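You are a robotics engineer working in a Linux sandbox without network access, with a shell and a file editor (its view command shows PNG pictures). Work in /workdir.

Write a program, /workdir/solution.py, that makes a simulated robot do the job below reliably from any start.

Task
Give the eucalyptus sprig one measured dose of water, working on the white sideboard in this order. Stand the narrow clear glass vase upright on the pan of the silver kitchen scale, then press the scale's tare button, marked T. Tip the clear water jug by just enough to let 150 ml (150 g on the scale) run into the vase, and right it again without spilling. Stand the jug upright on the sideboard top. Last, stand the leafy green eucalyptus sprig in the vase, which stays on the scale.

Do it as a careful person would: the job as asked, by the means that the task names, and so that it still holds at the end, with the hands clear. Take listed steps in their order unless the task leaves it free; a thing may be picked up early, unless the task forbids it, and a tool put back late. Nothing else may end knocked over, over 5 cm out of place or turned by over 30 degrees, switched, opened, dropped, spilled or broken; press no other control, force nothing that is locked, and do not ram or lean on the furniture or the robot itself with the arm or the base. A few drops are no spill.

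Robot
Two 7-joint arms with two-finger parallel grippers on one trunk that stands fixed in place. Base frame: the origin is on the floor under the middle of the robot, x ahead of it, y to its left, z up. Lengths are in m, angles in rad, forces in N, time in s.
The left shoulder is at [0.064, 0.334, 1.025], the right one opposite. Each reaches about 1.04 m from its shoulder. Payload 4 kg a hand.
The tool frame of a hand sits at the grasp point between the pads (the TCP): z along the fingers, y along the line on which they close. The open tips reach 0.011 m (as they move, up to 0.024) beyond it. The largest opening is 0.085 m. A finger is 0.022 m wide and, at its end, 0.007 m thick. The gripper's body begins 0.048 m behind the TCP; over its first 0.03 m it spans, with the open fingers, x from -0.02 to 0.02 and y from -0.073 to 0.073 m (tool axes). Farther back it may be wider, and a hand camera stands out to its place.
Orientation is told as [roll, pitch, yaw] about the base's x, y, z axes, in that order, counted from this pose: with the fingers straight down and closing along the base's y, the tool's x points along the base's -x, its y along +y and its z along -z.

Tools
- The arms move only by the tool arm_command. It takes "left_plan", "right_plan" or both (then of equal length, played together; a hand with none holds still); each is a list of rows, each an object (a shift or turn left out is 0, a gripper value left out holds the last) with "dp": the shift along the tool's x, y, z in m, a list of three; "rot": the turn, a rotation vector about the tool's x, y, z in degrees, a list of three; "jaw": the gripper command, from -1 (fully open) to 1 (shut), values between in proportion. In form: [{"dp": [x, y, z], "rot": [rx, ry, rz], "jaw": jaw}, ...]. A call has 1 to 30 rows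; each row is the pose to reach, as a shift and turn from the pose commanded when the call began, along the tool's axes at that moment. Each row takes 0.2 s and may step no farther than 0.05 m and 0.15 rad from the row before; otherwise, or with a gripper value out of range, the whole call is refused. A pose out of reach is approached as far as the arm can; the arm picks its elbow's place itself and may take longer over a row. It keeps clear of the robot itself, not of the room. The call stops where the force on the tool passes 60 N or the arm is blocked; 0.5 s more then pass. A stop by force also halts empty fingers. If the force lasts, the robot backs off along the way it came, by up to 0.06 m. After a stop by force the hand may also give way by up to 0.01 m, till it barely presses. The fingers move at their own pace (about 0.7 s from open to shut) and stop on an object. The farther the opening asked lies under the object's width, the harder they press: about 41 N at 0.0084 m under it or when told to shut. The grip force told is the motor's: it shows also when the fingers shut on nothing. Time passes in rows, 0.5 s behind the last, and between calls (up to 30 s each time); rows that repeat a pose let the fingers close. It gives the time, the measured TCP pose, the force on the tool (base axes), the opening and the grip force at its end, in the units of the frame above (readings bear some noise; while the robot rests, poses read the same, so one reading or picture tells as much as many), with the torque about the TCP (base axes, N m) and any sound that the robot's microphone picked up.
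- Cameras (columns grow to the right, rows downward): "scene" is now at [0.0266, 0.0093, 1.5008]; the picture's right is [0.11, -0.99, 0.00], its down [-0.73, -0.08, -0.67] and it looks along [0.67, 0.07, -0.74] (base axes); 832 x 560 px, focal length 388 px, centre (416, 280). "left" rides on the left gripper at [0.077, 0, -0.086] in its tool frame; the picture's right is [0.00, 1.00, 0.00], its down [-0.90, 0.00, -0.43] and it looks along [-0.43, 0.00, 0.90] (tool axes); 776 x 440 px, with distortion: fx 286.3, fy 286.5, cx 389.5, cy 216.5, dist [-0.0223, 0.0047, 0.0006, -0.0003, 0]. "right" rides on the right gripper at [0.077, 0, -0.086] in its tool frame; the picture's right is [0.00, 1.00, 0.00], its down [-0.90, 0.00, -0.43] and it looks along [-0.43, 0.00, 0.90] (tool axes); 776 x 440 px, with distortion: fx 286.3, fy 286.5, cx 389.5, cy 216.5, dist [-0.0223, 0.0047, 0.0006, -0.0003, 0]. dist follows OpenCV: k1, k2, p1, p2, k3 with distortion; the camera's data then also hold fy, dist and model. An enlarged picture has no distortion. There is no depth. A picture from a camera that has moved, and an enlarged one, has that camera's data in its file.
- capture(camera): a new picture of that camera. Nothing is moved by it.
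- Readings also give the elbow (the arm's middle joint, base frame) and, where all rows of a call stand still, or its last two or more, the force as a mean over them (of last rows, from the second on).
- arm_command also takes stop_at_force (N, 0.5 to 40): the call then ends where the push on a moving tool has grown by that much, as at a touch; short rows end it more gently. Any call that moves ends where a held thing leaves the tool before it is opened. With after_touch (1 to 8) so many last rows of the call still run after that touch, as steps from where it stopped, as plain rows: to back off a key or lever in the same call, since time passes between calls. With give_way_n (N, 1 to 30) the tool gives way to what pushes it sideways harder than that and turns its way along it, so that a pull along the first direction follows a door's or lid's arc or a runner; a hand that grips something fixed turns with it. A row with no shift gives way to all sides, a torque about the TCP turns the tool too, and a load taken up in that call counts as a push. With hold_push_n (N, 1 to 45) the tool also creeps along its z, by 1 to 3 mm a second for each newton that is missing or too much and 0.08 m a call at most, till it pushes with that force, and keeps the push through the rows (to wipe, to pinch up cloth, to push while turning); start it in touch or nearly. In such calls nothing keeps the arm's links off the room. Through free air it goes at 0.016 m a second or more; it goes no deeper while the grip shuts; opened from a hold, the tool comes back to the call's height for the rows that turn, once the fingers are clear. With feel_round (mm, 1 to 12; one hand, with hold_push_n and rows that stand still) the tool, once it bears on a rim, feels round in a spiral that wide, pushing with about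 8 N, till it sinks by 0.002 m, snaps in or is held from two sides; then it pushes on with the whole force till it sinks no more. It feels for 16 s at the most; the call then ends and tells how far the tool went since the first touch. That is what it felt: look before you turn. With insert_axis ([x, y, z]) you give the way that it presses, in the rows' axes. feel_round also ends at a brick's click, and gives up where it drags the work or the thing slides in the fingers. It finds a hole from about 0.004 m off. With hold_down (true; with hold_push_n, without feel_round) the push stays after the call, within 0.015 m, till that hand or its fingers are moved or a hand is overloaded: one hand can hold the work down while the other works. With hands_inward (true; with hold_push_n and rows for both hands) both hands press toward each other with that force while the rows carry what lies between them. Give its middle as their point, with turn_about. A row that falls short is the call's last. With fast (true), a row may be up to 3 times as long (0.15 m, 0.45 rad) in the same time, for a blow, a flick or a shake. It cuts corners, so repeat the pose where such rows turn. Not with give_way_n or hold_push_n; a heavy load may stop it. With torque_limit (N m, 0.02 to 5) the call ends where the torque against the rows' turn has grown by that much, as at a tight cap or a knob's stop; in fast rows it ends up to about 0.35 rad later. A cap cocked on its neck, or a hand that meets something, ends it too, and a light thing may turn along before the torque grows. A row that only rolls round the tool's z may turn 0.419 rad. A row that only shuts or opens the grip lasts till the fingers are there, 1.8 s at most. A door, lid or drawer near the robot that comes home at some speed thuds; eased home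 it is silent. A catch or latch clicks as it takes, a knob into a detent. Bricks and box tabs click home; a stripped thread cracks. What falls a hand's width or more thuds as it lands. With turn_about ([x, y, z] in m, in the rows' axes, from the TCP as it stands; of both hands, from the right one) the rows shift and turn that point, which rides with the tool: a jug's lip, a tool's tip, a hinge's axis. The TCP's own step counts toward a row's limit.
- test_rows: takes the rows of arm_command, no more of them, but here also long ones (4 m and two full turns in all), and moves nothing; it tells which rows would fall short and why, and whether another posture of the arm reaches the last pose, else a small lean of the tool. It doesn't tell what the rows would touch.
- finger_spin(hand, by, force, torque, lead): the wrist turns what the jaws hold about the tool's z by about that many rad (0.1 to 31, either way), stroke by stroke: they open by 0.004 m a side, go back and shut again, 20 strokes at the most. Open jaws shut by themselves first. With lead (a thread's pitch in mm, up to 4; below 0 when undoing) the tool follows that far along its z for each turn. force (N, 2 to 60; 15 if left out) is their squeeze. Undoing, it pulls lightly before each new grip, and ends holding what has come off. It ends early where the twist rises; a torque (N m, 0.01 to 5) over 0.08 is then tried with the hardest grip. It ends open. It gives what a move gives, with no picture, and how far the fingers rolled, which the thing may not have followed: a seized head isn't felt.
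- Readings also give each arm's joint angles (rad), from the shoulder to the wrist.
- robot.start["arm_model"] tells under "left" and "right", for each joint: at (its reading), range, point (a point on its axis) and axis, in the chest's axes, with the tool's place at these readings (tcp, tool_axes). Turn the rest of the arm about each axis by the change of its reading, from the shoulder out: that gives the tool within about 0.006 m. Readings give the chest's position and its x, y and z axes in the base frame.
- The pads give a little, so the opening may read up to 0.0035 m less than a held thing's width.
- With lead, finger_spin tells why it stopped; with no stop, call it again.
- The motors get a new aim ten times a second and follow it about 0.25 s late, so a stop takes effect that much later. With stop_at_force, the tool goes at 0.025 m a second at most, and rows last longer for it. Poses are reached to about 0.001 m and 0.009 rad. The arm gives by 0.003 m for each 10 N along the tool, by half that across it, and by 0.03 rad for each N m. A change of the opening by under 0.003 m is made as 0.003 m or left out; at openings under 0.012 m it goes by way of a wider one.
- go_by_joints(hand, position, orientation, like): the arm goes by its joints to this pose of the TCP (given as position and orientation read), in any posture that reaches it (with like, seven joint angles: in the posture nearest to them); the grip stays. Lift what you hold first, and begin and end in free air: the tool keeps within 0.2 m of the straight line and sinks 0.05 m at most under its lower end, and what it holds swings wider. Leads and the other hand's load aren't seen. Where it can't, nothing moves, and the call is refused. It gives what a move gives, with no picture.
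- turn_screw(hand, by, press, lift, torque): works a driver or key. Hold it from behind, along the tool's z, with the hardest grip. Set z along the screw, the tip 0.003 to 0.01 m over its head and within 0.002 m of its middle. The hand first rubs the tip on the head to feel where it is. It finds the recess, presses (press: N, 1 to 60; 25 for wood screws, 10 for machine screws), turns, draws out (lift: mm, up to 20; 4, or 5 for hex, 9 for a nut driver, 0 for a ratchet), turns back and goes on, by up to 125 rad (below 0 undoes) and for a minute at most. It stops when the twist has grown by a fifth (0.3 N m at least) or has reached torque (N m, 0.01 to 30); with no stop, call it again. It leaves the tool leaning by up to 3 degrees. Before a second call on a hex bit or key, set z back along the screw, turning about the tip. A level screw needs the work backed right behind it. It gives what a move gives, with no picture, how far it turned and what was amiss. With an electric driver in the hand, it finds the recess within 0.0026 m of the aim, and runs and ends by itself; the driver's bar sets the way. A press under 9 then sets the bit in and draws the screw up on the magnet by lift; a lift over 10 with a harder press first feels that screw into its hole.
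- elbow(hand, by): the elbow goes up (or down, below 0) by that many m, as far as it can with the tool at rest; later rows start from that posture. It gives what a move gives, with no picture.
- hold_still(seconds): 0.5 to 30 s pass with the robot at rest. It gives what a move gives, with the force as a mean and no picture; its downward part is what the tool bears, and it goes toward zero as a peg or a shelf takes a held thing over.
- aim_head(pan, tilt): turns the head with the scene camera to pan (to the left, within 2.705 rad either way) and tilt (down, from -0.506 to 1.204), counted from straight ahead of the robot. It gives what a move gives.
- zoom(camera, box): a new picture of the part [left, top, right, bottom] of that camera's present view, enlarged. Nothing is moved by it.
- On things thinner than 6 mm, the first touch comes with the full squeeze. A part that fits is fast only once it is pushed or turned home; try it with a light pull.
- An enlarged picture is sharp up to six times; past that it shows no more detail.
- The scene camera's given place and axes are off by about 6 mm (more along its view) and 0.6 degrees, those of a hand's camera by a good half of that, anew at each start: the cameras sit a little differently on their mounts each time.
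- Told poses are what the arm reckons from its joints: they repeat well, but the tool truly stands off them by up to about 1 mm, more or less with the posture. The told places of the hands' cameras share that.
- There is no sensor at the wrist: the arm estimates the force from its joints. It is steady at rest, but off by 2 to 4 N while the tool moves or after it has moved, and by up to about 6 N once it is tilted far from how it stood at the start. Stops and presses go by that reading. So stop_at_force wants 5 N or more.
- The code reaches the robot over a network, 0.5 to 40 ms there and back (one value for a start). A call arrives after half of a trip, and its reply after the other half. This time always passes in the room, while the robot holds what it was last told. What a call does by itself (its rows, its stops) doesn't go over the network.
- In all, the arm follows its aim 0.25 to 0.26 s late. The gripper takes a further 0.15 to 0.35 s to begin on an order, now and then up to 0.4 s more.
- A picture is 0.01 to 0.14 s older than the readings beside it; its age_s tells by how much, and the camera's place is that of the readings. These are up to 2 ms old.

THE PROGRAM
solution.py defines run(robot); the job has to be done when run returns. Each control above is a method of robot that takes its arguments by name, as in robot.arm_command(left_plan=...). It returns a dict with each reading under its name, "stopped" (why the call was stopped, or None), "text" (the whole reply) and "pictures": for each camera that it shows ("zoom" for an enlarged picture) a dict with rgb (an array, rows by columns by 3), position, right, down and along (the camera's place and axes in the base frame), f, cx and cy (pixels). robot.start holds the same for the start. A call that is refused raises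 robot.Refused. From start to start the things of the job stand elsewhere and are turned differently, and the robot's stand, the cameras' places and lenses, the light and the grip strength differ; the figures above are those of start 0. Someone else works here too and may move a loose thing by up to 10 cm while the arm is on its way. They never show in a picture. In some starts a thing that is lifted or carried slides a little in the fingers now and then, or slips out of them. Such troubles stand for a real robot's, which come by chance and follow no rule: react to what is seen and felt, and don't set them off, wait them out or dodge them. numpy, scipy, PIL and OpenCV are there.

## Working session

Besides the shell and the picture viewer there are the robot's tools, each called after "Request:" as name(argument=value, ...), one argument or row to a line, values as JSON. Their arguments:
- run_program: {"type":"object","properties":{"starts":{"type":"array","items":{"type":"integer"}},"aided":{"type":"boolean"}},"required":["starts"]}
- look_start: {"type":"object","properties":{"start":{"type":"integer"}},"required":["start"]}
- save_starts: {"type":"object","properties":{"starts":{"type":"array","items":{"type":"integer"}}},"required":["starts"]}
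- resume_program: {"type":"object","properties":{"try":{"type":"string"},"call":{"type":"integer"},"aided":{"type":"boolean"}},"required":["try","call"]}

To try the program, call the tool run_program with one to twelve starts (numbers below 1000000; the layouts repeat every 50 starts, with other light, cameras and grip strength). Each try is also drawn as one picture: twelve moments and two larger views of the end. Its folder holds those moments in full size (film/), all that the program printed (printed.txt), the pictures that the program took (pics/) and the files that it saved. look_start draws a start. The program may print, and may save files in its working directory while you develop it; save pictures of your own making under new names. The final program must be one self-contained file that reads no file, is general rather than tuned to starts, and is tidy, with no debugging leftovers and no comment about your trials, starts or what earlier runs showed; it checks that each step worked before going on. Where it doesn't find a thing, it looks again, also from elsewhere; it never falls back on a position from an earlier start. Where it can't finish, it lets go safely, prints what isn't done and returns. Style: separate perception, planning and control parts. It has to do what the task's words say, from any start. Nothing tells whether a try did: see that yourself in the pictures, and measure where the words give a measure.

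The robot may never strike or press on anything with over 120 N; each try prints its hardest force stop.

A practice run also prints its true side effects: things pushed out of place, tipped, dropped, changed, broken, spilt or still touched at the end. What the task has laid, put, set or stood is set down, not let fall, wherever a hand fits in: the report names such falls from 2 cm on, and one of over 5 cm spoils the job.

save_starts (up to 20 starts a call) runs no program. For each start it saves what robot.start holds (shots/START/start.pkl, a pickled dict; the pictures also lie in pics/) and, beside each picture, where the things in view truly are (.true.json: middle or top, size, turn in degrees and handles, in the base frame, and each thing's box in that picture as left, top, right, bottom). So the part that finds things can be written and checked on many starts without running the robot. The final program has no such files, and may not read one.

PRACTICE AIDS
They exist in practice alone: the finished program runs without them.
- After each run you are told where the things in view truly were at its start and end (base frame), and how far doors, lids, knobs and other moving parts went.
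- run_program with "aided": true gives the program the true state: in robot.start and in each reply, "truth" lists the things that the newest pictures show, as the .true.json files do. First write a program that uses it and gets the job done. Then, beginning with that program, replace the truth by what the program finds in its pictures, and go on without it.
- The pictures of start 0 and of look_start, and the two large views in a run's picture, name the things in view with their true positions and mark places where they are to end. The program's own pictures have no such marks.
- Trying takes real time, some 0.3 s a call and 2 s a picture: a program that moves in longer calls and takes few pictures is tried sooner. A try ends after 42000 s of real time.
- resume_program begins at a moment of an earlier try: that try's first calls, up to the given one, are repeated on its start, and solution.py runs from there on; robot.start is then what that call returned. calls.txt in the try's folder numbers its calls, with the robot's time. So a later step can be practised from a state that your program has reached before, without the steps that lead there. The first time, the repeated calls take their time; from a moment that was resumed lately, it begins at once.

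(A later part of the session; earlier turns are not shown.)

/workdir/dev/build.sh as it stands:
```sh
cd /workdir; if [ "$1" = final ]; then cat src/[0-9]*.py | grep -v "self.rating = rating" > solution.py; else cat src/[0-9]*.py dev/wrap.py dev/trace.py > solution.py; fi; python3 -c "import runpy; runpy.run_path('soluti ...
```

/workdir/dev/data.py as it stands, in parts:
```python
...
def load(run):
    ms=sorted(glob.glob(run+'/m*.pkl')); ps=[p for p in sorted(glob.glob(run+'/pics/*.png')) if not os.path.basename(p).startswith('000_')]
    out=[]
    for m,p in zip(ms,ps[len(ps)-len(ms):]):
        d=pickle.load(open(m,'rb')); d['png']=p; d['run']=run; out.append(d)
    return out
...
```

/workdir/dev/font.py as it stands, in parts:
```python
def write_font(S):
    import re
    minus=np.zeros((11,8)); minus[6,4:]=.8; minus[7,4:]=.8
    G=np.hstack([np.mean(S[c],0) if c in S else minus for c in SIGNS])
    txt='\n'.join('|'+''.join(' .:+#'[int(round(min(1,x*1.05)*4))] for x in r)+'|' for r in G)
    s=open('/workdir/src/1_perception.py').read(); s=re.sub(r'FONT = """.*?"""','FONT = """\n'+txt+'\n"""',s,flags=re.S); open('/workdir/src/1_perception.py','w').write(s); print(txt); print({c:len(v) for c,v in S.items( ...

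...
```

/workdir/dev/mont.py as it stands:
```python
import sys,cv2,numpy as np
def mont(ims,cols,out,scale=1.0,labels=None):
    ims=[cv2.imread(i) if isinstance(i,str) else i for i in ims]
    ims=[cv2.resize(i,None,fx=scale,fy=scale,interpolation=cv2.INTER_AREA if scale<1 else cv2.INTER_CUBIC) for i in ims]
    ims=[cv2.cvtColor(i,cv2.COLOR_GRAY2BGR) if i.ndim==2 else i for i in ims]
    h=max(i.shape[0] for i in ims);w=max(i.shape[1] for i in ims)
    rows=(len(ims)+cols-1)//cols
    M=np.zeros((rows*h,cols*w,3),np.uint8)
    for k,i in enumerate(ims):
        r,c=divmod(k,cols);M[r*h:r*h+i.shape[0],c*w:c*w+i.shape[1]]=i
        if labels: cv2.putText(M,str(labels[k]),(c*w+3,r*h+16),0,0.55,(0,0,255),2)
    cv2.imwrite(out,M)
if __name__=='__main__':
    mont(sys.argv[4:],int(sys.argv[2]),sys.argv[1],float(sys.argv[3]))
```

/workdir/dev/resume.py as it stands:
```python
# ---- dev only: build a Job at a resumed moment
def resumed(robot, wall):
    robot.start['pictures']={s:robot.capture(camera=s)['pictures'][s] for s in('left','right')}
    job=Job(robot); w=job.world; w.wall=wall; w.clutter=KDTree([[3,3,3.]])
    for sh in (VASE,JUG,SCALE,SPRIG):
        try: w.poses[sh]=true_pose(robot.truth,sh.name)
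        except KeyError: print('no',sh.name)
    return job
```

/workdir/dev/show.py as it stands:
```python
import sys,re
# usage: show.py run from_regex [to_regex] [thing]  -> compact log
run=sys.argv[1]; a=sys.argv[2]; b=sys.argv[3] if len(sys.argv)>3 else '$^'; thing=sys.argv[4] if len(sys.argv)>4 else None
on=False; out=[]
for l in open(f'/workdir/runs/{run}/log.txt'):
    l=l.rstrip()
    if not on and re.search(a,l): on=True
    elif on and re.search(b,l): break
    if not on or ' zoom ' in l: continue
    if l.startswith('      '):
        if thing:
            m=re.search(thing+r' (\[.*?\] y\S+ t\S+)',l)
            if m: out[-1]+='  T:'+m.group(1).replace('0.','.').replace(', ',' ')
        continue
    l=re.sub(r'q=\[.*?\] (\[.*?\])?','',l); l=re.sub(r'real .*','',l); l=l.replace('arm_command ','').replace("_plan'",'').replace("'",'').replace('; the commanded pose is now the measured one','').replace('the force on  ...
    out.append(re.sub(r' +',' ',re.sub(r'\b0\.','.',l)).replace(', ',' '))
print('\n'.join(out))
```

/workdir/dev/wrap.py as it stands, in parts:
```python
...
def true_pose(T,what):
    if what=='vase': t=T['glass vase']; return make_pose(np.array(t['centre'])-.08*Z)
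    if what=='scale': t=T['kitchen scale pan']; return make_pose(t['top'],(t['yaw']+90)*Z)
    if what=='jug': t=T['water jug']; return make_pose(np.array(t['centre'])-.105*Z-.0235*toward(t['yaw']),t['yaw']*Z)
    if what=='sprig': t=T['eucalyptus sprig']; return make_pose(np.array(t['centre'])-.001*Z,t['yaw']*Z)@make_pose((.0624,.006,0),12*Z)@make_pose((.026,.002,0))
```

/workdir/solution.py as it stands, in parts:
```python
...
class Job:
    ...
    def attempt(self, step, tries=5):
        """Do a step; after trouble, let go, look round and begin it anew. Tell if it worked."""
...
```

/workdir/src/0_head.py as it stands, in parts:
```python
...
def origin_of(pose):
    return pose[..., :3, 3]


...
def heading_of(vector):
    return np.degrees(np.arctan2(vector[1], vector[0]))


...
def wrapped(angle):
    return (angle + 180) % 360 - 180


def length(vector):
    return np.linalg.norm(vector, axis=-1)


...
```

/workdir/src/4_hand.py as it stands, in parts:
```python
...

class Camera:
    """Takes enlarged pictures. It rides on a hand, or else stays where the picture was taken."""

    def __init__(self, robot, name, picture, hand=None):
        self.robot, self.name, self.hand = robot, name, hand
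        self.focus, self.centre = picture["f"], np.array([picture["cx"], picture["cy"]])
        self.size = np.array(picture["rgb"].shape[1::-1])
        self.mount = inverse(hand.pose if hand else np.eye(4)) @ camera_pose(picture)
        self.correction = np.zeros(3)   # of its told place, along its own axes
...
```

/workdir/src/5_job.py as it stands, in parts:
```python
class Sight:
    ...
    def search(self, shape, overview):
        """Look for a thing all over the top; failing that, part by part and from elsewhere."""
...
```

```bash
cd /workdir && cat > dev/audit.py <<'E'
exec(open('/workdir/dev/data.py').read())
import re,collections
S=collections.defaultdict(list)
for run in sorted(glob.glob('/workdir/runs/'+sys.argv[1])):
    step=''
    for l in open(run+'/log.txt'):
        if l.startswith('##'): step=l.split()[1]
        if ' zoom ' in l: n=int(l.split()[0])
        m=re.match(r'  > glance (\w+) (\w+) (\S+) (\[.*?\]) y(\S+) t(\S+) r=(\S+)',l)
        if not m: continue
        th,cam=m.group(1),m.group(2); d=pickle.load(open(run+'/m%03d.pkl'%(n+1),'rb'))
        try: T=true_pose(d['truth'],th)
        except KeyError: continue
        e=np.array(eval(m.group(4)))-origin_of(T)*1000; a=0 if th=='vase' else wrapped(float(m.group(5))-heading_of(T[:3,0]))
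        S[th,cam].append((length(e[:2]),abs(a)))
        if (length(e[:2])>(8 if cam!='scene' else 20) or abs(a)>6): print(run[-12:],step,n,th,cam,m.group(3),e.round(),round(a),m.group(6),m.group(7))
for k,v in sorted(S.items()): print(k,len(v),np.percentile(v,[50,95,100],axis=0).T.round(1).tolist())
E
python3 dev/audit.py '03[23]*' | tail -60
```

```text
s/032_start1 turn_jug 74 jug left 0.02 [-1.  1. -0.] 7 0.0 0.55
s/032_start1 lift_jug 111 jug left 0.03 [-0.  1. -0.] 7 0.0 0.65
/032_start22 slide_jug 73 jug left 0.03 [-1.  2. -0.] 7 0.0 0.61
/032_start26 stand_jug 274 sprig right 0.02 [ -8. -17.   0.] -2 0.0 0.49
/032_start26 stand_jug 277 sprig right 0.03 [ -8. -15.   0.] -1 0.0 0.49
/032_start26 stand_jug 278 sprig right 0.03 [ -8. -15.   0.] -1 0.0 0.49
/032_start27 look_round 22 jug scene 0.04 [23. -3. -0.] 73 0.0 0.40
/032_start27 look_round 24 sprig scene 0.04 [21.  2.  0.] 0 0.0 0.55
/032_start28 watch 364 sprig left 0.02 [-1. 22.  0.] 1 0.0 0.57
/032_start29 look_round 23 sprig scene 0.04 [26.  6.  0.] 0 0.0 0.55
033_start100 stand_jug 266 sprig right 0.03 [-7. -6.  0.] -1 0.0 0.38
033_start105 look_round 22 sprig scene 0.04 [-19. -11.   0.] 0 0.0 0.57
033_start105 stand_jug 335 sprig right 0.02 [ 1. -9.  0.] -2 0.0 0.38
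033_start108 look_round 17 scale right 0.04 [-9. -3.  0.] 1 0.0 0.53
033_start108 look_round 24 scale right 0.03 [-9. -4.  0.] 0 0.0 0.53
033_start110 look_round 21 sprig scene 0.04 [19. -6.  0.] -1 0.0 0.57
033_start110 turn_jug 81 jug left 0.02 [-1. -1. -0.] -8 0.0 0.66
033_start111 stand_jug 313 sprig right 0.02 [  3. -12.   0.] -2 0.0 0.40
033_start113 turn_jug 80 jug left 0.02 [-1.  1. -0.] 7 0.0 0.68
('jug', 'left') 241 [[1.6, 4.6, 5.8], [2.0, 5.0, 8.0]]
('jug', 'right') 8 [[4.4, 5.7, 6.2], [1.0, 3.0, 3.0]]
('jug', 'scene') 61 [[5.8, 14.4, 23.0], [1.0, 4.0, 73.0]]
('scale', 'left') 2 [[3.3, 3.6, 3.6], [0.5, 1.0, 1.0]]
('scale', 'right') 169 [[1.4, 4.4, 9.8], [0.0, 0.0, 1.0]]
('scale', 'scene') 43 [[4.1, 16.9, 18.1], [1.0, 1.0, 1.0]]
('sprig', 'left') 97 [[1.5, 5.0, 21.9], [0.0, 1.0, 1.0]]
('sprig', 'right') 19 [[6.1, 16.9, 18.5], [1.0, 2.1, 3.0]]
('sprig', 'scene') 25 [[9.8, 21.6, 27.2], [0.0, 1.0, 1.0]]
('vase', 'right') 203 [[2.0, 4.4, 6.3], [0.0, 0.0, 0.0]]
('vase', 'scene') 21 [[9.5, 19.0, 19.7], [0.0, 0.0, 0.0]]
```

```bash
cd /workdir && python3 dev/show.py 033_start102 '## lift_jug' '## let_water' jug | tail -22 | cut -c1-200; echo ...; python3 dev/show.py 033_start102 '## stand_jug' '## stand_sprig' jug | cut -c1-200; python3 - <<'E'
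import re,glob,pickle,numpy as np
E=[]
for run in sorted(glob.glob('runs/03[23]*')):
    for l in open(run+'/log.txt'):
        if ' zoom ' in l: n=int(l.split()[0]); cam=re.search(r"'camera': '(\w+)'",l).group(1)
        m=re.match(r'  > held jug (\[.*?\]) y(\S+) t(\S+) r=(\S+)',l)
        if m:
            T=pickle.load(open(run+'/m%03d.pkl'%(n+1),'rb'))['truth']['water jug']; e=float(m.group(3))-T['tilt']; E.append(e)
            if abs(e)>3.5: print(run,n,cam,m.group(3),T['tilt'],m.group(4))
print(len(E),np.percentile(np.abs(E),[50,95,99,100]))
E
```

```text
97 t=129.5 hold_still {seconds: .5} p=[.5798 .2452 1.0788] w=.0435 g=.0 F=[1.3 -.7 -1.1]   T:[.698 .215 .925] y116.0 t0
 > glance jug left .03 [707 194 820] y119 t0.0 r=.74
99 t=131.9 {left: 9} p=[.6169 .2643 .9539] w=.0435 g=.0 F=[1.7 .0 .1]   T:[.698 .215 .925] y116.0 t0
 > glance jug left .02 None r=.74
 > glance jug scene .02 None r=.31
 > glance jug right .02 [707 192 820] y113 t0.0 r=.62
102 t=134.8 {left: 11 stop_at_force: 10} p=[.6562 .2859 .9538] w=.0435 g=.2 F=[-1.8 -1.2 .9]   T:[.698 .215 .925] y116.0 t0
103 t=136.2 {left: 1} p=[.6567 .2844 .9545] w=.0156 g=29.9 F=[-.4 -3.9 .7]   T:[.698 .216 .925] y116.0 t0
104 t=139.2 {left: 12} p=[.6561 .2865 .9961] w=.0207 g=29.9 F=[-.4 -1.6 -16.5]   T:[.694 .22 .958] y115.0 t4
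 > held jug [701 209 852] y114 t4.9 r=.60 lip-mouth [ 55. 207. 58.] tip 4.9 inhand [ 4. -9. -.] [ -.4 -19.7 -5.4]
106 t=141.8 {left: 6} p=[.651 .2779 1.0141] w=.0217 g=30.3 F=[1.2 -1.1 -14.2]   T:[.697 .214 .981] y122.0 t1
 > glance scale right .03 [687 -81 838] y0 t0.0 r=.54
 > glance vase right .03 [675 -70 838] y0 t0.0 r=.70
109 t=144.5 {left: 10} p=[.6385 .1731 1.0132] w=.0325 g=30.4 F=[1.6 1.1 -14.0]   T:[.653 .113 .959] y99.0 t22
 > held jug [652 129 853] y98 t21.7 r=.68 lip-mouth [-5. 66. 27.] tip 21.7 inhand [ 1. -7. 3.] [ -.8 -41.5 -4.1]
111 t=146.5 {left: 6} p=[.6403 .1757 1.0599] w=.0325 g=29.9 F=[-.1 .2 -15.3]   T:[.654 .116 1.005] y98.0 t22
 > held jug [653 134 900] y98 t22.4 r=.70 lip-mouth [-5. 68. 72.] tip 22.4 inhand [ 1. -6. 4.] [ -1.4 -41.9 -3.1]
113 t=148.9 {left: 9} p=[.6438 .1526 1.0872] w=.0279 g=29.9 F=[.0 1.1 -14.0]   T:[.656 .101 1.022] y98.0 t30
 > held jug [657 138 920] y98 t31.1 r=.70 lip-mouth [-1. 48. 70.] tip 31.0 inhand [ 4. -7. 2.] [ -2.7 -34.8 -2. ]
115 t=151.5 {left: 10} p=[.6448 .1231 1.1038] w=.0203 g=29.4 F=[.5 1.5 -12.8]   T:[.658 .073 1.035] y97.0 t30
 > held jug [657 107 933] y96 t30.9 r=.71 lip-mouth [-3. 18. 84.] tip 30.9 inhand [ 3. -10. -2.] [ -2.9 -17.7 -3.3]
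117 t=154.9 {left: 13} p=[.6465 .0965 1.1169] w=.0156 g=30.5 F=[.0 -.5 -15.8]   T:[.657 .062 1.038] y97.0 t42
...
## stand_jug call 291
 > held jug [644 156 1012] y105 t72.2 r=.68 lip-mouth [-3. 9. 20.] tip 72.1 inhand [ 1. -2. -3.] [-2.8 -. -1.6]
293 t=212.0 {left: 12} p=[.6518 .1172 1.1119] w=.0148 g=29.7 F=[-.7 -1.6 -12.0]   T:[.658 .094 1.028] y94.0 t50
 > held jug [653 163 944] y96 t51.5 r=.71 lip-mouth [-3. 31. 29.] tip 51.5 inhand [ 2. -6. -5.] [-3.5 -1.4 -2.1]
295 t=214.4 {left: 9} p=[.6435 .1556 1.0895] w=.0148 g=29.4 F=[-.7 -1.7 -13.0]   T:[.653 .11 1.015] y95.0 t34
 > held jug [651 153 915] y95 t35.0 r=.67 lip-mouth [-7. 54. 54.] tip 35.0 inhand [ 2. -9. -6.] [-3.8 -1.7 -3. ]
297 t=217.1 {left: 10} p=[.6381 .1757 1.059] w=.0156 g=29.9 F=[-1.2 1.4 -12.4]   T:[.651 .116 .996] y97.0 t22
 > held jug [649 133 891] y95 t22.2 r=.67 lip-mouth [-12. 68. 64.] tip 22.2 inhand [ 1. -9. -5.] [-3.8 -5.6 -4. ]
299 t=220.0 {left: 12} p=[.6393 .178 1.0158] w=.0177 g=29.9 F=[.7 1.3 -10.7]   T:[.655 .103 .974] y98.0 t5
 > held jug [655 87 869] y97 t5.2 r=.58 lip-mouth [-8. 79. 74.] tip 5.1 inhand [ 1. -7. -4.] [ -3.3 -10.5 -3.7]
 > glance sprig scene .02 None r=.22
 > glance sprig right .02 [575 317 827] y-162 t0.0 r=.39
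 > plan ([down clear] .8 [.26 .8 -.53 2.19 -.8 -1.62 .32])
303 t=224.7 {left: 13} p=[.7513 .296 1.009] w=.0192 g=30.0 F=[.2 .6 -13.0]   T:[.743 .219 .97] y8.0 t4
 > held jug [737 199 865] y79 t4.2 r=.59 lip-mouth [ 47. 195. 72.] tip 4.2 inhand [-2. -5. -3.] [ -3.4 -15.1 -2.8]
305 t=226.6 {left: 7} p=[.754 .3002 .9715] w=.0196 g=30.0 F=[.6 .9 -11.1]   T:[.744 .222 .937] y79.0 t1
306 t=229.2 {left: 19 stop_at_force: 5.5} p=[.7544 .3003 .9582] w=.0196 g=30.0 F=[.9 .1 -8.8] stopped in row 10 (left hand): touch; the commanded pose now lies on the rows line as far along as the too
307 t=230.5 {left: 14 stop_at_force: 5.5} p=[.7542 .3003 .9582] w=.0196 g=29.6 F=[-.3 .4 -7.8] stopped in row 4 (left hand): touch; the commanded pose now lies on the rows line as far along as the too
308 t=232.6 {left: 8} p=[.7544 .2996 .9589] w=.0156 g=29.5 F=[.6 -.4 -6.2]   T:[.745 .22 .926] y79.0 t1
309 t=235.3 {left: 1} p=[.7541 .3004 .9551] w=.0435 g=.0 F=[-1.0 -.9 -1.1]   T:[.745 .221 .925] y79.0 t0
310 t=238.7 {left: 14} p=[.6655 .3191 1.084] w=.0435 g=.1 F=[-.2 1.2 -2.0]   T:[.745 .221 .925] y79.0 t0
 > glance jug left .03 [739 199 820] y82 t0.0 r=.69
 > glance jug left .03 [739 199 820] y82 t0.0 r=.69
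1264 [0.4 1.  1.4 1.8]
```

```bash
cd /workdir && cat dev/xbuild.sh; cat > /tmp/x.py <<'E'
def run(robot):
    job=Job(robot)
    print(job.attempt(job.look_round) and job.attempt(job.stand_vase))
E
sh dev/xbuild.sh /tmp/x.py; grep -n "^def run" solution.py
```

```text
cd /workdir; cat src/[0-9]*.py dev/wrap.py dev/resume.py $1 dev/trace.py > solution.py; python3 -c "import runpy; runpy.run_path('solution.py')"
1693:def run(robot):
1739:def run(robot):
1745:def run(robot):
```

```bash
cd /workdir && sed -n 1728,1746p solution.py | cut -c1-160; grep -n "VASE_BORE" solution.py; ls runs | tail -2
```

```text
    if what=='scale': t=T['kitchen scale pan']; return make_pose(t['top'],(t['yaw']+90)*Z)
    if what=='jug': t=T['water jug']; return make_pose(np.array(t['centre'])-.105*Z-.0235*toward(t['yaw']),t['yaw']*Z)
    if what=='sprig': t=T['eucalyptus sprig']; return make_pose(np.array(t['centre'])-.001*Z,t['yaw']*Z)@make_pose((.0624,.006,0),12*Z)@make_pose((.026,.002,0))
# ---- dev only: build a Job at a resumed moment
def resumed(robot, wall):
    robot.start['pictures']={s:robot.capture(camera=s)['pictures'][s] for s in('left','right')}
    job=Job(robot); w=job.world; w.wall=wall; w.clutter=KDTree([[3,3,3.]])
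    for sh in (VASE,JUG,SCALE,SPRIG):
        try: w.poses[sh]=true_pose(robot.truth,sh.name)
        except KeyError: print('no',sh.name)
    return job
def run(robot):
    job=Job(robot)
    print(job.attempt(job.look_round) and job.attempt(job.stand_vase))
# ---- dev only
_run=run
def _f(p): return 'None' if p is None else f"{(origin_of(p)*1000).round().astype(int).tolist()} y{heading_of(p[:3,0]):.0f} t{tilt_of(p):.1f}"
def run(robot):
    robot=Rec(robot); W=lambda t:(robot.log.write(t+'\n'),robot.log.flush())
35:VASE_BORE = 0.033               # inner radius at its bottom
371:        floor = ring(VASE_FLOOR * Z, VASE_BORE, 32)
033_start113
033_start116
```

Request:
run_program(
  starts=[22,27,109,26,15,108,117,118,119,120],
  aided=true,
)

```text
start 22: the program ran to its end; ended at 64 s after 63 calls; force stops 0; side effects: none; picture: runs/034_start22/film.png
truly, at the start (base frame, m): glass vase middle [0.639, -0.224, 0.9], turned 84.0 degrees; kitchen scale pan top [0.738, -0.03, 0.838], turned -90.0 degrees; kitchen scale tare button middle [0.634, -0.085, 0.839], slid to -0.0 (shut 0.0, open 0.002); water jug middle [0.877, 0.188, 0.925], turned 46.0 degrees; sideboard top top [0.812, -0.15, 0.82], turned -90.0 degrees; eucalyptus sprig middle [0.67, 0.277, 0.828], turned 81.0 degrees
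truly, at the end (base frame, m): glass vase middle [0.724, -0.021, 0.918], turned 82.0 degrees; kitchen scale pan top [0.738, -0.03, 0.838], turned -90.0 degrees; kitchen scale tare button middle [0.634, -0.085, 0.839], slid to -0.0 (shut 0.0, open 0.002); water jug middle [0.877, 0.188, 0.925], turned 46.0 degrees; sideboard top top [0.812, -0.15, 0.82], turned -90.0 degrees; eucalyptus sprig middle [0.67, 0.277, 0.828], turned 81.0 degrees; kitchen scale middle [0.72, -0.03, 0.829], turned -90.0 degrees; glue bottle middle [0.87, -0.2, 0.907], turned -100.0 degrees; top sideboard drawer middle [0.745, -0.15, 0.646], slid to 0.0 (shut 0.0, open 0.328)
truly, parts that move: kitchen scale tare button slides from 0 (shut) to 2 (open) mm: -0 at the start, -0 to -0 on the way, -0 at the end; press wheel turns from 0 (shut) to 2400 (open) degrees: 0 at the start, 0 to 0 on the way, 0 at the end; press platen slides from 0 (shut) to 60 (open) mm: 0 at the start, 0 to 0 on the way, 0 at the end; top sideboard drawer slides from 0 (shut) to 328 (open) mm: 0 at the start, 0 to 0 on the way, 0 at the end
True

start 27: the program ran to its end; ended at 58 s after 53 calls; force stops 0; side effects: none; picture: runs/034_start27/film.png
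truly, at the start (base frame, m): glass vase middle [0.666, -0.312, 0.9], turned -90.0 degrees; kitchen scale pan top [0.778, -0.014, 0.838], turned -90.0 degrees; kitchen scale tare button middle [0.674, -0.069, 0.839], slid to -0.0 (shut 0.0, open 0.002); water jug middle [0.877, 0.184, 0.925], turned -22.0 degrees; sideboard top top [0.812, -0.2, 0.82], turned -90.0 degrees; eucalyptus sprig middle [0.763, 0.384, 0.828], turned -180.0 degrees
truly, at the end (base frame, m): glass vase middle [0.765, -0.005, 0.918], turned -90.0 degrees; kitchen scale pan top [0.778, -0.014, 0.838], turned -90.0 degrees; kitchen scale tare button middle [0.674, -0.069, 0.839], slid to -0.0 (shut 0.0, open 0.002); water jug middle [0.877, 0.184, 0.925], turned -22.0 degrees; sideboard top top [0.812, -0.2, 0.82], turned -90.0 degrees; eucalyptus sprig middle [0.763, 0.384, 0.828], turned -180.0 degrees; kitchen scale middle [0.76, -0.014, 0.829], turned -90.0 degrees; glue bottle middle [0.91, -0.184, 0.907], turned -100.0 degrees
truly, parts that move: kitchen scale tare button slides from 0 (shut) to 2 (open) mm: -0 at the start, -0 to -0 on the way, -0 at the end; press wheel turns from 0 (shut) to 2400 (open) degrees: 0 at the start, 0 to 0 on the way, 0 at the end; press platen slides from 0 (shut) to 60 (open) mm: 0 at the start, 0 to 0 on the way, 0 at the end; top sideboard drawer slides from 0 (shut) to 328 (open) mm: 0 at the start, 0 to 0 on the way, 0 at the end
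True

start 109: the program ran to its end; ended at 57 s after 58 calls; force stops 0; side effects: none; picture: runs/034_start109/film.png
truly, at the start (base frame, m): glass vase middle [0.579, -0.213, 0.9], turned 93.0 degrees; kitchen scale pan top [0.728, -0.048, 0.838], turned -90.0 degrees; kitchen scale tare button middle [0.624, -0.103, 0.839], slid to -0.0 (shut 0.0, open 0.002); water jug middle [0.798, 0.146, 0.925], turned 13.0 degrees; sideboard top top [0.762, -0.2, 0.82], turned -90.0 degrees; eucalyptus sprig middle [0.602, 0.347, 0.828], turned -99.0 degrees
truly, at the end (base frame, m): glass vase middle [0.71, -0.041, 0.918], turned 103.0 degrees; kitchen scale pan top [0.728, -0.048, 0.838], turned -90.0 degrees; kitchen scale tare button middle [0.624, -0.103, 0.839], slid to -0.0 (shut 0.0, open 0.002); water jug middle [0.798, 0.146, 0.925], turned 13.0 degrees; sideboard top top [0.762, -0.2, 0.82], turned -90.0 degrees; eucalyptus sprig middle [0.602, 0.347, 0.828], turned -99.0 degrees; kitchen scale middle [0.71, -0.048, 0.829], turned -90.0 degrees; glue bottle middle [0.86, -0.218, 0.907], turned -100.0 degrees; top sideboard drawer middle [0.694, -0.2, 0.646], slid to 0.0 (shut 0.0, open 0.328)
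truly, parts that move: kitchen scale tare button slides from 0 (shut) to 2 (open) mm: -0 at the start, -0 to -0 on the way, -0 at the end; press wheel turns from 0 (shut) to 2400 (open) degrees: 0 at the start, 0 to 0 on the way, 0 at the end; press platen slides from 0 (shut) to 60 (open) mm: 0 at the start, 0 to 0 on the way, 0 at the end; top sideboard drawer slides from 0 (shut) to 328 (open) mm: 0 at the start, 0 to 0 on the way, 0 at the end
True

start 26: the program ran to its end; ended at 58 s after 54 calls; force stops 0; side effects: none; picture: runs/034_start26/film.png
truly, at the start (base frame, m): glass vase middle [0.596, -0.296, 0.9], turned -129.0 degrees; kitchen scale pan top [0.728, -0.071, 0.838], turned -90.0 degrees; kitchen scale tare button middle [0.624, -0.126, 0.839], slid to -0.0 (shut 0.0, open 0.002); water jug middle [0.797, 0.148, 0.925], turned 148.0 degrees; sideboard top top [0.762, -0.25, 0.82], turned -90.0 degrees; eucalyptus sprig middle [0.682, 0.359, 0.828], turned 3.0 degrees
truly, at the end (base frame, m): glass vase middle [0.713, -0.062, 0.918], turned -120.0 degrees; kitchen scale pan top [0.728, -0.071, 0.838], turned -90.0 degrees; kitchen scale tare button middle [0.624, -0.126, 0.839], slid to -0.0 (shut 0.0, open 0.002); water jug middle [0.797, 0.148, 0.925], turned 148.0 degrees; sideboard top top [0.762, -0.25, 0.82], turned -90.0 degrees; eucalyptus sprig middle [0.682, 0.359, 0.828], turned 3.0 degrees; kitchen scale middle [0.71, -0.071, 0.829], turned -90.0 degrees; glue bottle middle [0.86, -0.241, 0.907], turned -100.0 degrees
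truly, parts that move: kitchen scale tare button slides from 0 (shut) to 2 (open) mm: -0 at the start, -0 to -0 on the way, -0 at the end; press wheel turns from 0 (shut) to 2400 (open) degrees: 0 at the start, 0 to 0 on the way, 0 at the end; press platen slides from 0 (shut) to 60 (open) mm: 0 at the start, 0 to 0 on the way, 0 at the end; top sideboard drawer slides from 0 (shut) to 328 (open) mm: 0 at the start, 0 to 0 on the way, 0 at the end
True

start 15: the program ran to its end; ended at 57 s after 51 calls; force stops 0; side effects: none; picture: runs/034_start15/film.png
truly, at the start (base frame, m): glass vase middle [0.704, -0.276, 0.9], turned 55.0 degrees; kitchen scale pan top [0.81, -0.08, 0.838], turned -90.0 degrees; kitchen scale tare button middle [0.706, -0.135, 0.839], slid to -0.0 (shut 0.0, open 0.002); water jug middle [0.786, 0.213, 0.925], turned 129.0 degrees; sideboard top top [0.812, -0.2, 0.82], turned -90.0 degrees; eucalyptus sprig middle [0.767, 0.393, 0.828], turned -7.0 degrees
truly, at the end (base frame, m): glass vase middle [0.795, -0.077, 0.918], turned 56.0 degrees; kitchen scale pan top [0.81, -0.08, 0.838], turned -90.0 degrees; kitchen scale tare button middle [0.706, -0.135, 0.839], slid to -0.0 (shut 0.0, open 0.002); water jug middle [0.786, 0.213, 0.925], turned 129.0 degrees; sideboard top top [0.812, -0.2, 0.82], turned -90.0 degrees; eucalyptus sprig middle [0.767, 0.393, 0.828], turned -7.0 degrees; kitchen scale middle [0.792, -0.08, 0.829], turned -90.0 degrees; glue bottle middle [0.942, -0.25, 0.907], turned -100.0 degrees; top sideboard drawer middle [0.744, -0.2, 0.646], slid to 0.0 (shut 0.0, open 0.328)
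truly, parts that move: kitchen scale tare button slides from 0 (shut) to 2 (open) mm: -0 at the start, -0 to -0 on the way, -0 at the end; press wheel turns from 0 (shut) to 2400 (open) degrees: 0 at the start, 0 to 0 on the way, 0 at the end; press platen slides from 0 (shut) to 60 (open) mm: 0 at the start, 0 to 0 on the way, 0 at the end; top sideboard drawer slides from 0 (shut) to 328 (open) mm: 0 at the start, 0 to 0 on the way, 0 at the end
True

start 108: the program ran to its end; ended at 57 s after 52 calls; force stops 0; side effects: none; picture: runs/034_start108/film.png
truly, at the start (base frame, m): glass vase middle [0.629, -0.24, 0.9], turned 84.0 degrees; kitchen scale pan top [0.73, -0.03, 0.838], turned -90.0 degrees; kitchen scale tare button middle [0.626, -0.085, 0.839], slid to -0.0 (shut 0.0, open 0.002); water jug middle [0.798, 0.16, 0.925], turned -158.0 degrees; sideboard top top [0.812, -0.15, 0.82], turned -90.0 degrees; eucalyptus sprig middle [0.731, 0.405, 0.828], turned 135.0 degrees
truly, at the end (base frame, m): glass vase middle [0.707, -0.026, 0.918], turned 84.0 degrees; kitchen scale pan top [0.73, -0.03, 0.838], turned -90.0 degrees; kitchen scale tare button middle [0.626, -0.085, 0.839], slid to -0.0 (shut 0.0, open 0.002); water jug middle [0.798, 0.16, 0.925], turned -158.0 degrees; sideboard top top [0.812, -0.15, 0.82], turned -90.0 degrees; eucalyptus sprig middle [0.731, 0.405, 0.828], turned 135.0 degrees; kitchen scale middle [0.712, -0.03, 0.829], turned -90.0 degrees; glue bottle middle [0.862, -0.2, 0.907], turned -100.0 degrees; top sideboard drawer middle [0.744, -0.15, 0.646], slid to 0.0 (shut 0.0, open 0.328)
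truly, parts that move: kitchen scale tare button slides from 0 (shut) to 2 (open) mm: -0 at the start, -0 to -0 on the way, -0 at the end; press wheel turns from 0 (shut) to 2400 (open) degrees: 0 at the start, 0 to 0 on the way, 0 at the end; press platen slides from 0 (shut) to 60 (open) mm: 0 at the start, 0 to 0 on the way, 0 at the end; top sideboard drawer slides from 0 (shut) to 328 (open) mm: 0 at the start, 0 to 0 on the way, 0 at the end
True

start 117: the program ran to its end; ended at 56 s after 51 calls; force stops 0; side effects: none; picture: runs/034_start117/film.png
truly, at the start (base frame, m): glass vase middle [0.777, -0.213, 0.9], turned 99.0 degrees; kitchen scale pan top [0.828, -0.022, 0.838], turned -90.0 degrees; kitchen scale tare button middle [0.724, -0.077, 0.839], slid to -0.0 (shut 0.0, open 0.002); water jug middle [0.912, 0.167, 0.925], turned 165.0 degrees; eucalyptus sprig middle [0.766, 0.341, 0.828], turned 12.0 degrees
truly, at the end (base frame, m): glass vase middle [0.81, -0.013, 0.918], turned 100.0 degrees; kitchen scale pan top [0.828, -0.022, 0.838], turned -90.0 degrees; kitchen scale tare button middle [0.724, -0.077, 0.839], slid to -0.0 (shut 0.0, open 0.002); water jug middle [0.912, 0.167, 0.925], turned 165.0 degrees; sideboard top top [0.862, -0.2, 0.82], turned -90.0 degrees; eucalyptus sprig middle [0.766, 0.341, 0.828], turned 12.0 degrees; kitchen scale middle [0.81, -0.022, 0.829], turned -90.0 degrees; glue bottle middle [0.96, -0.192, 0.907], turned -100.0 degrees
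truly, parts that move: kitchen scale tare button slides from 0 (shut) to 2 (open) mm: -0 at the start, -0 to -0 on the way, -0 at the end; press wheel turns from 0 (shut) to 2400 (open) degrees: 0 at the start, 0 to 0 on the way, 0 at the end; press platen slides from 0 (shut) to 60 (open) mm: 0 at the start, 0 to 0 on the way, 0 at the end; top sideboard drawer slides from 0 (shut) to 328 (open) mm: 0 at the start, 0 to 0 on the way, 0 at the end
True

start 118: the program ran to its end; ended at 57 s after 52 calls; force stops 0; side effects: none; picture: runs/034_start118/film.png
truly, at the start (base frame, m): glass vase middle [0.629, -0.264, 0.9], turned 106.0 degrees; kitchen scale pan top [0.778, -0.062, 0.838], turned -90.0 degrees; kitchen scale tare button middle [0.674, -0.117, 0.839], slid to -0.0 (shut 0.0, open 0.002); water jug middle [0.734, 0.249, 0.925], turned 149.0 degrees; sideboard top top [0.812, -0.15, 0.82], turned -90.0 degrees; eucalyptus sprig middle [0.755, 0.426, 0.828], turned 176.0 degrees
truly, at the end (base frame, m): glass vase middle [0.76, -0.055, 0.918], turned 116.0 degrees; kitchen scale pan top [0.778, -0.062, 0.838], turned -90.0 degrees; kitchen scale tare button middle [0.674, -0.117, 0.839], slid to -0.0 (shut 0.0, open 0.002); water jug middle [0.734, 0.249, 0.925], turned 149.0 degrees; sideboard top top [0.812, -0.15, 0.82], turned -90.0 degrees; eucalyptus sprig middle [0.755, 0.426, 0.828], turned 176.0 degrees; kitchen scale middle [0.76, -0.062, 0.829], turned -90.0 degrees; glue bottle middle [0.91, -0.232, 0.907], turned -100.0 degrees; top sideboard drawer middle [0.744, -0.15, 0.646], slid to 0.0 (shut 0.0, open 0.328)
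truly, parts that move: kitchen scale tare button slides from 0 (shut) to 2 (open) mm: -0 at the start, -0 to -0 on the way, -0 at the end; press wheel turns from 0 (shut) to 2400 (open) degrees: 0 at the start, 0 to 0 on the way, 0 at the end; press platen slides from 0 (shut) to 60 (open) mm: 0 at the start, 0 to 0 on the way, 0 at the end; top sideboard drawer slides from 0 (shut) to 328 (open) mm: 0 at the start, 0 to 0 on the way, 0 at the end
True

start 119: the program ran to its end; ended at 55 s after 54 calls; force stops 0; side effects: none; picture: runs/034_start119/film.png
truly, at the start (base frame, m): glass vase middle [0.766, -0.313, 0.9], turned 50.0 degrees; kitchen scale pan top [0.822, -0.13, 0.838], turned -90.0 degrees; kitchen scale tare button middle [0.718, -0.185, 0.839], slid to -0.0 (shut 0.0, open 0.002); water jug middle [0.82, 0.09, 0.925], turned 180.0 degrees; sideboard top top [0.812, -0.25, 0.82], turned -90.0 degrees; eucalyptus sprig middle [0.73, 0.3, 0.828], turned 94.0 degrees
truly, at the end (base frame, m): glass vase middle [0.806, -0.125, 0.918], turned 50.0 degrees; kitchen scale pan top [0.822, -0.13, 0.838], turned -90.0 degrees; kitchen scale tare button middle [0.718, -0.185, 0.839], slid to -0.0 (shut 0.0, open 0.002); water jug middle [0.82, 0.09, 0.925], turned 180.0 degrees; sideboard top top [0.812, -0.25, 0.82], turned -90.0 degrees; eucalyptus sprig middle [0.73, 0.3, 0.828], turned 94.0 degrees; kitchen scale middle [0.804, -0.13, 0.829], turned -90.0 degrees; glue bottle middle [0.954, -0.3, 0.907], turned -100.0 degrees; top sideboard drawer middle [0.745, -0.25, 0.646], slid to 0.0 (shut 0.0, open 0.328)
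truly, parts that move: kitchen scale tare button slides from 0 (shut) to 2 (open) mm: -0 at the start, -0 to -0 on the way, -0 at the end; press wheel turns from 0 (shut) to 2400 (open) degrees: 0 at the start, 0 to 0 on the way, 0 at the end; press platen slides from 0 (shut) to 60 (open) mm: 0 at the start, 0 to 0 on the way, 0 at the end; top sideboard drawer slides from 0 (shut) to 328 (open) mm: 0 at the start, 0 to 0 on the way, 0 at the end
True

start 120: the program ran to its end; ended at 58 s after 51 calls; force stops 0; side effects: none; picture: runs/034_start120/film.png
truly, at the start (base frame, m): glass vase middle [0.694, -0.23, 0.9], turned -107.0 degrees; kitchen scale pan top [0.828, 0.01, 0.838], turned -90.0 degrees; kitchen scale tare button middle [0.724, -0.045, 0.839], slid to -0.0 (shut 0.0, open 0.002); water jug middle [0.775, 0.236, 0.925], turned -149.0 degrees; sideboard top top [0.862, -0.15, 0.82], turned -90.0 degrees; eucalyptus sprig middle [0.826, 0.398, 0.828], turned -177.0 degrees
truly, at the end (base frame, m): glass vase middle [0.813, 0.021, 0.918], turned -107.0 degrees; kitchen scale pan top [0.828, 0.01, 0.838], turned -90.0 degrees; kitchen scale tare button middle [0.724, -0.045, 0.839], slid to -0.0 (shut 0.0, open 0.002); water jug middle [0.775, 0.236, 0.925], turned -149.0 degrees; sideboard top top [0.862, -0.15, 0.82], turned -90.0 degrees; eucalyptus sprig middle [0.826, 0.398, 0.828], turned -177.0 degrees; kitchen scale middle [0.81, 0.01, 0.829], turned -90.0 degrees; glue bottle middle [0.96, -0.16, 0.907], turned -100.0 degrees; top sideboard drawer middle [0.795, -0.15, 0.646], slid to 0.0 (shut 0.0, open 0.328)
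truly, parts that move: kitchen scale tare button slides from 0 (shut) to 2 (open) mm: -0 at the start, -0 to -0 on the way, -0 at the end; press wheel turns from 0 (shut) to 2400 (open) degrees: 0 at the start, 0 to 0 on the way, 0 at the end; press platen slides from 0 (shut) to 60 (open) mm: 0 at the start, 0 to 0 on the way, 0 at the end; top sideboard drawer slides from 0 (shut) to 328 (open) mm: 0 at the start, 0 to 0 on the way, 0 at the end
True
```

```bash
cd /workdir && cat > dev/vaselog.py <<'E'
import re,glob,sys
for f in sorted(glob.glob(f'runs/{sys.argv[1]}*/log.txt')):
    t=None; out=[]
    for l in open(f):
        if l.startswith('      '):
            m=re.search(r'vase (\[.*?\]) y(\S+) t(\S+)',l)
            if m: t=m.group(3)
        if ' zoom ' in l: cam=re.search(r"'camera': '(\w+)'",l).group(1)
        if 'held vase' in l:
            m=re.search(r't(\d+\.\d) r=(\S+)',l)
            out.append(f"{cam[0]} {m.group(1)}/{t} r{m.group(2)}" if m else f'None/{t} '+l.split()[-1])
    print(f.split('/')[1],' | '.join(out))
E
python3 dev/vaselog.py 034; python3 dev/show.py 034_start22 '## stand_vase' '## tare' vase | tail -28 | cut -c1-120,190-
```

```text
034_start108 r 0.9/0 r0.31 | r 0.3/1 r0.32 | r 0.5/0 r0.27
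034_start109 r 2.0/1 r0.23 | r 0.8/2 r0.30 | r 0.4/0 r0.27
034_start117 r 0.6/0 r0.31 | r 0.3/1 r0.40 | r 0.1/0 r0.35
034_start118 r 0.3/0 r0.31 | r 0.5/0 r0.39 | r 0.0/0 r0.35
034_start119 r 0.4/0 r0.33 | r 0.3/1 r0.36 | r 0.6/0 r0.33
034_start120 r 1.7/2 r0.29 | r 0.7/1 r0.41 | r 0.4/0 r0.34
034_start15 r 0.3/0 r0.32 | r 0.4/0 r0.36 | r 0.5/0 r0.31
034_start22 r 0.0/0 r0.31 | r 0.4/0 r0.35 | r 0.4/0 r0.29
034_start26 r 0.2/0 r0.30 | r 0.9/0 r0.38 | r 0.6/0 r0.34
034_start27 r 0.5/0 r0.25 | r 0.5/0 r0.35 | r 0.0/0 r0.30
 > glance vase scene .02 None r=.15
 > glance vase left .02 None r=.15
 > plan ([down clear] .4 [.82 .4 .02 2.21 -1.46 -.98 .59])
 > glance vase right .03 None r=.10
 > glance vase right .14 [738 -228 820] y0 t0.0 r=.45
 > glance vase right .03 [737 -228 820] y0 t0.0 r=.57
 > plan ([down clear] .5 [.7 .51 .1 1.99 -1.38 -.82 .7])
43 t=40.1 go_by_joints {hand: right} p=[.6438 -.194 1.0112] w=.0851 g=.0 F=[-.3 3.8 .6]   T:[.735 -.227 .9] y82.0 t0
44 t=41.1 hold_still {seconds: .5} p=[.4557 .4732 1.2112] w=.0851 g=.1 F=[-.2 1.8 -2.4]   T:[.735 -.227 .9] y82.0 t0
 > glance vase right .03 [737 -228 820] y0 t0.0 r=.53
46 t=43.1 {right: 7} p=[.6813 -.208 .932] w=.0851 g=.1 F=[-1.2 1.6 2.3]   T:[.735 -.227 .9] y82.0 t0
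 > glance vase right .02 [736 -228 820] y0 t0.0 r=.45
48 t=46.8 {right: 15 stop_at_force: 10} p=[.737 -.2274 .9049] w=.0851 g=.1 F=[-2.8 .9 .5]   T:[.735 -.227 .9] y82.0 t0
49 t=48.6 {right: 1} p=[.7366 -.2273 .9052] w=.0695 g=33.1 F=[-2.1 1.6 1.9]   T:[.736 -.227 .9] y82.0 t0
50 t=50.3 {right: 6} p=[.7365 -.2274 .9455] w=.0695 g=32.4 F=[-1.3 2.0 -2.3]   T:[.735 -.227 .94] y82.0 t0
 > glance scale scene .02 [737 -27 838] y0 t0.0 r=.55
 > held vase [737 -228 860] y-20 t0.0 r=.31 inhand [-78. . 37.]
53 t=54.3 {right: 15} p=[.7244 -.0208 .9457] w=.0695 g=33.5 F=[-1.1 1.8 -1.7]   T:[.723 -.021 .94] y82.0 t0
 > held vase [724 -20 860] y-20 t0.4 r=.35 inhand [-78. -. 36.]
55 t=55.6 {right: 3} p=[.7253 -.0217 .9392] w=.0695 g=32.8 F=[-.3 2.1 -1.3]   T:[.724 -.021 .934] y82.0 t1
56 t=58.4 {right: 19 stop_at_force: 5.5} p=[.7249 -.0217 .9233] w=.0695 g=32.8 F=[.3 2.2 -1.4] stopped in row 11 (right ng as the tool got   T:[.724 -.021 .918] y82.0 t0
57 t=59.8 {right: 13 stop_at_force: 5.5} p=[.7252 -.0216 .9232] w=.0695 g=32.6 F=[.4 2.8 -1.0] stopped in row 4 (right hg as the tool got   T:[.724 -.021 .918] y82.0 t0
 > held vase [724 -21 837] y-20 t0.4 r=.29 inhand [-79. -. 35.]
59 t=61.1 {right: 1} p=[.7247 -.0217 .9235] w=.0851 g=.1 F=[.4 1.9 1.6]   T:[.724 -.021 .918] y82.0 t0
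60 t=64.3 {right: 13} p=[.6136 .0193 1.027] w=.0851 g=.1 F=[.2 2.2 -1.6]   T:[.724 -.021 .918] y82.0 t0
 > glance scale right .03 [738 -29 838] y0 t0.0 r=.57
 > glance vase right .03 [725 -22 838] y0 t0.0 r=.63
 > glance vase right .03 [725 -22 838] y0 t0.0 r=.63
```

```bash
cd /workdir && cp -r src /tmp/src_backup_034 && python3 - <<'E'
h=open('src/4_hand.py').read(); j=open('src/5_job.py').read(); p=open('src/1_perception.py').read()
if 'class Camera:' in h:
    i=h.index('class Camera:'); camera=h[i:].rstrip()+'\n\n\n'; h=h[:i]
    k=j.index('# ====='); sight=j[:k].rstrip()+'\n\n\n'; j=j[k:]
    bar='# '+'='*86+'\n'
    p=p.rstrip()+'\n\n\n'+bar+'# Perception: looking\n'+bar+'\n'+camera+sight
    open('src/4_hand.py','w').write(h); open('src/5_job.py','w').write(j); open('src/1_perception.py','w').write(p)
E
sh dev/build.sh final; grep -n "^# [A-Z]\|^class " solution.py | grep -v "^.*# \(Vase\|Scale\|Jug\|Sprig\|Both\|The lip\)"; grep -n "open(\|pickle\|truth\|rating = rating\|print(" solution.py; awk 'length>100' solution.py | wc -l; python3 -m pycodestyle --max-line-length=100 solution.py 2>&1 | head -5
```

```text
1697 solution.py
23:# The things
74:class Trouble(Exception):
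79:# Geometry
184:# Perception: fitting outlines to pictures
193:class View:
293:# Perception: the things
315:class Shape:
352:class Vase(Shape):
379:class Jug(Shape):
406:class Scale(Shape):
427:class Sprig(Shape):
505:# Perception: the display
557:# Perception: looking
560:class Camera:
591:class Sight:
725:# Planning: the arm
748:class Space:
786:class Plan:
800:class Arm:
947:# Planning: the steps
972:class World:
1176:# Control
1179:class Hand:
1305:# The job
1316:class Job:
1674:                print(f"Trouble: {trouble}")
1696:    print(f"The vase holds {job.water:.0f} g of water.")
1697:    print(f"Not done: {'; '.join(undone)}." if undone else "The job is done.")
0
python3.13: No module named pycodestyle
```

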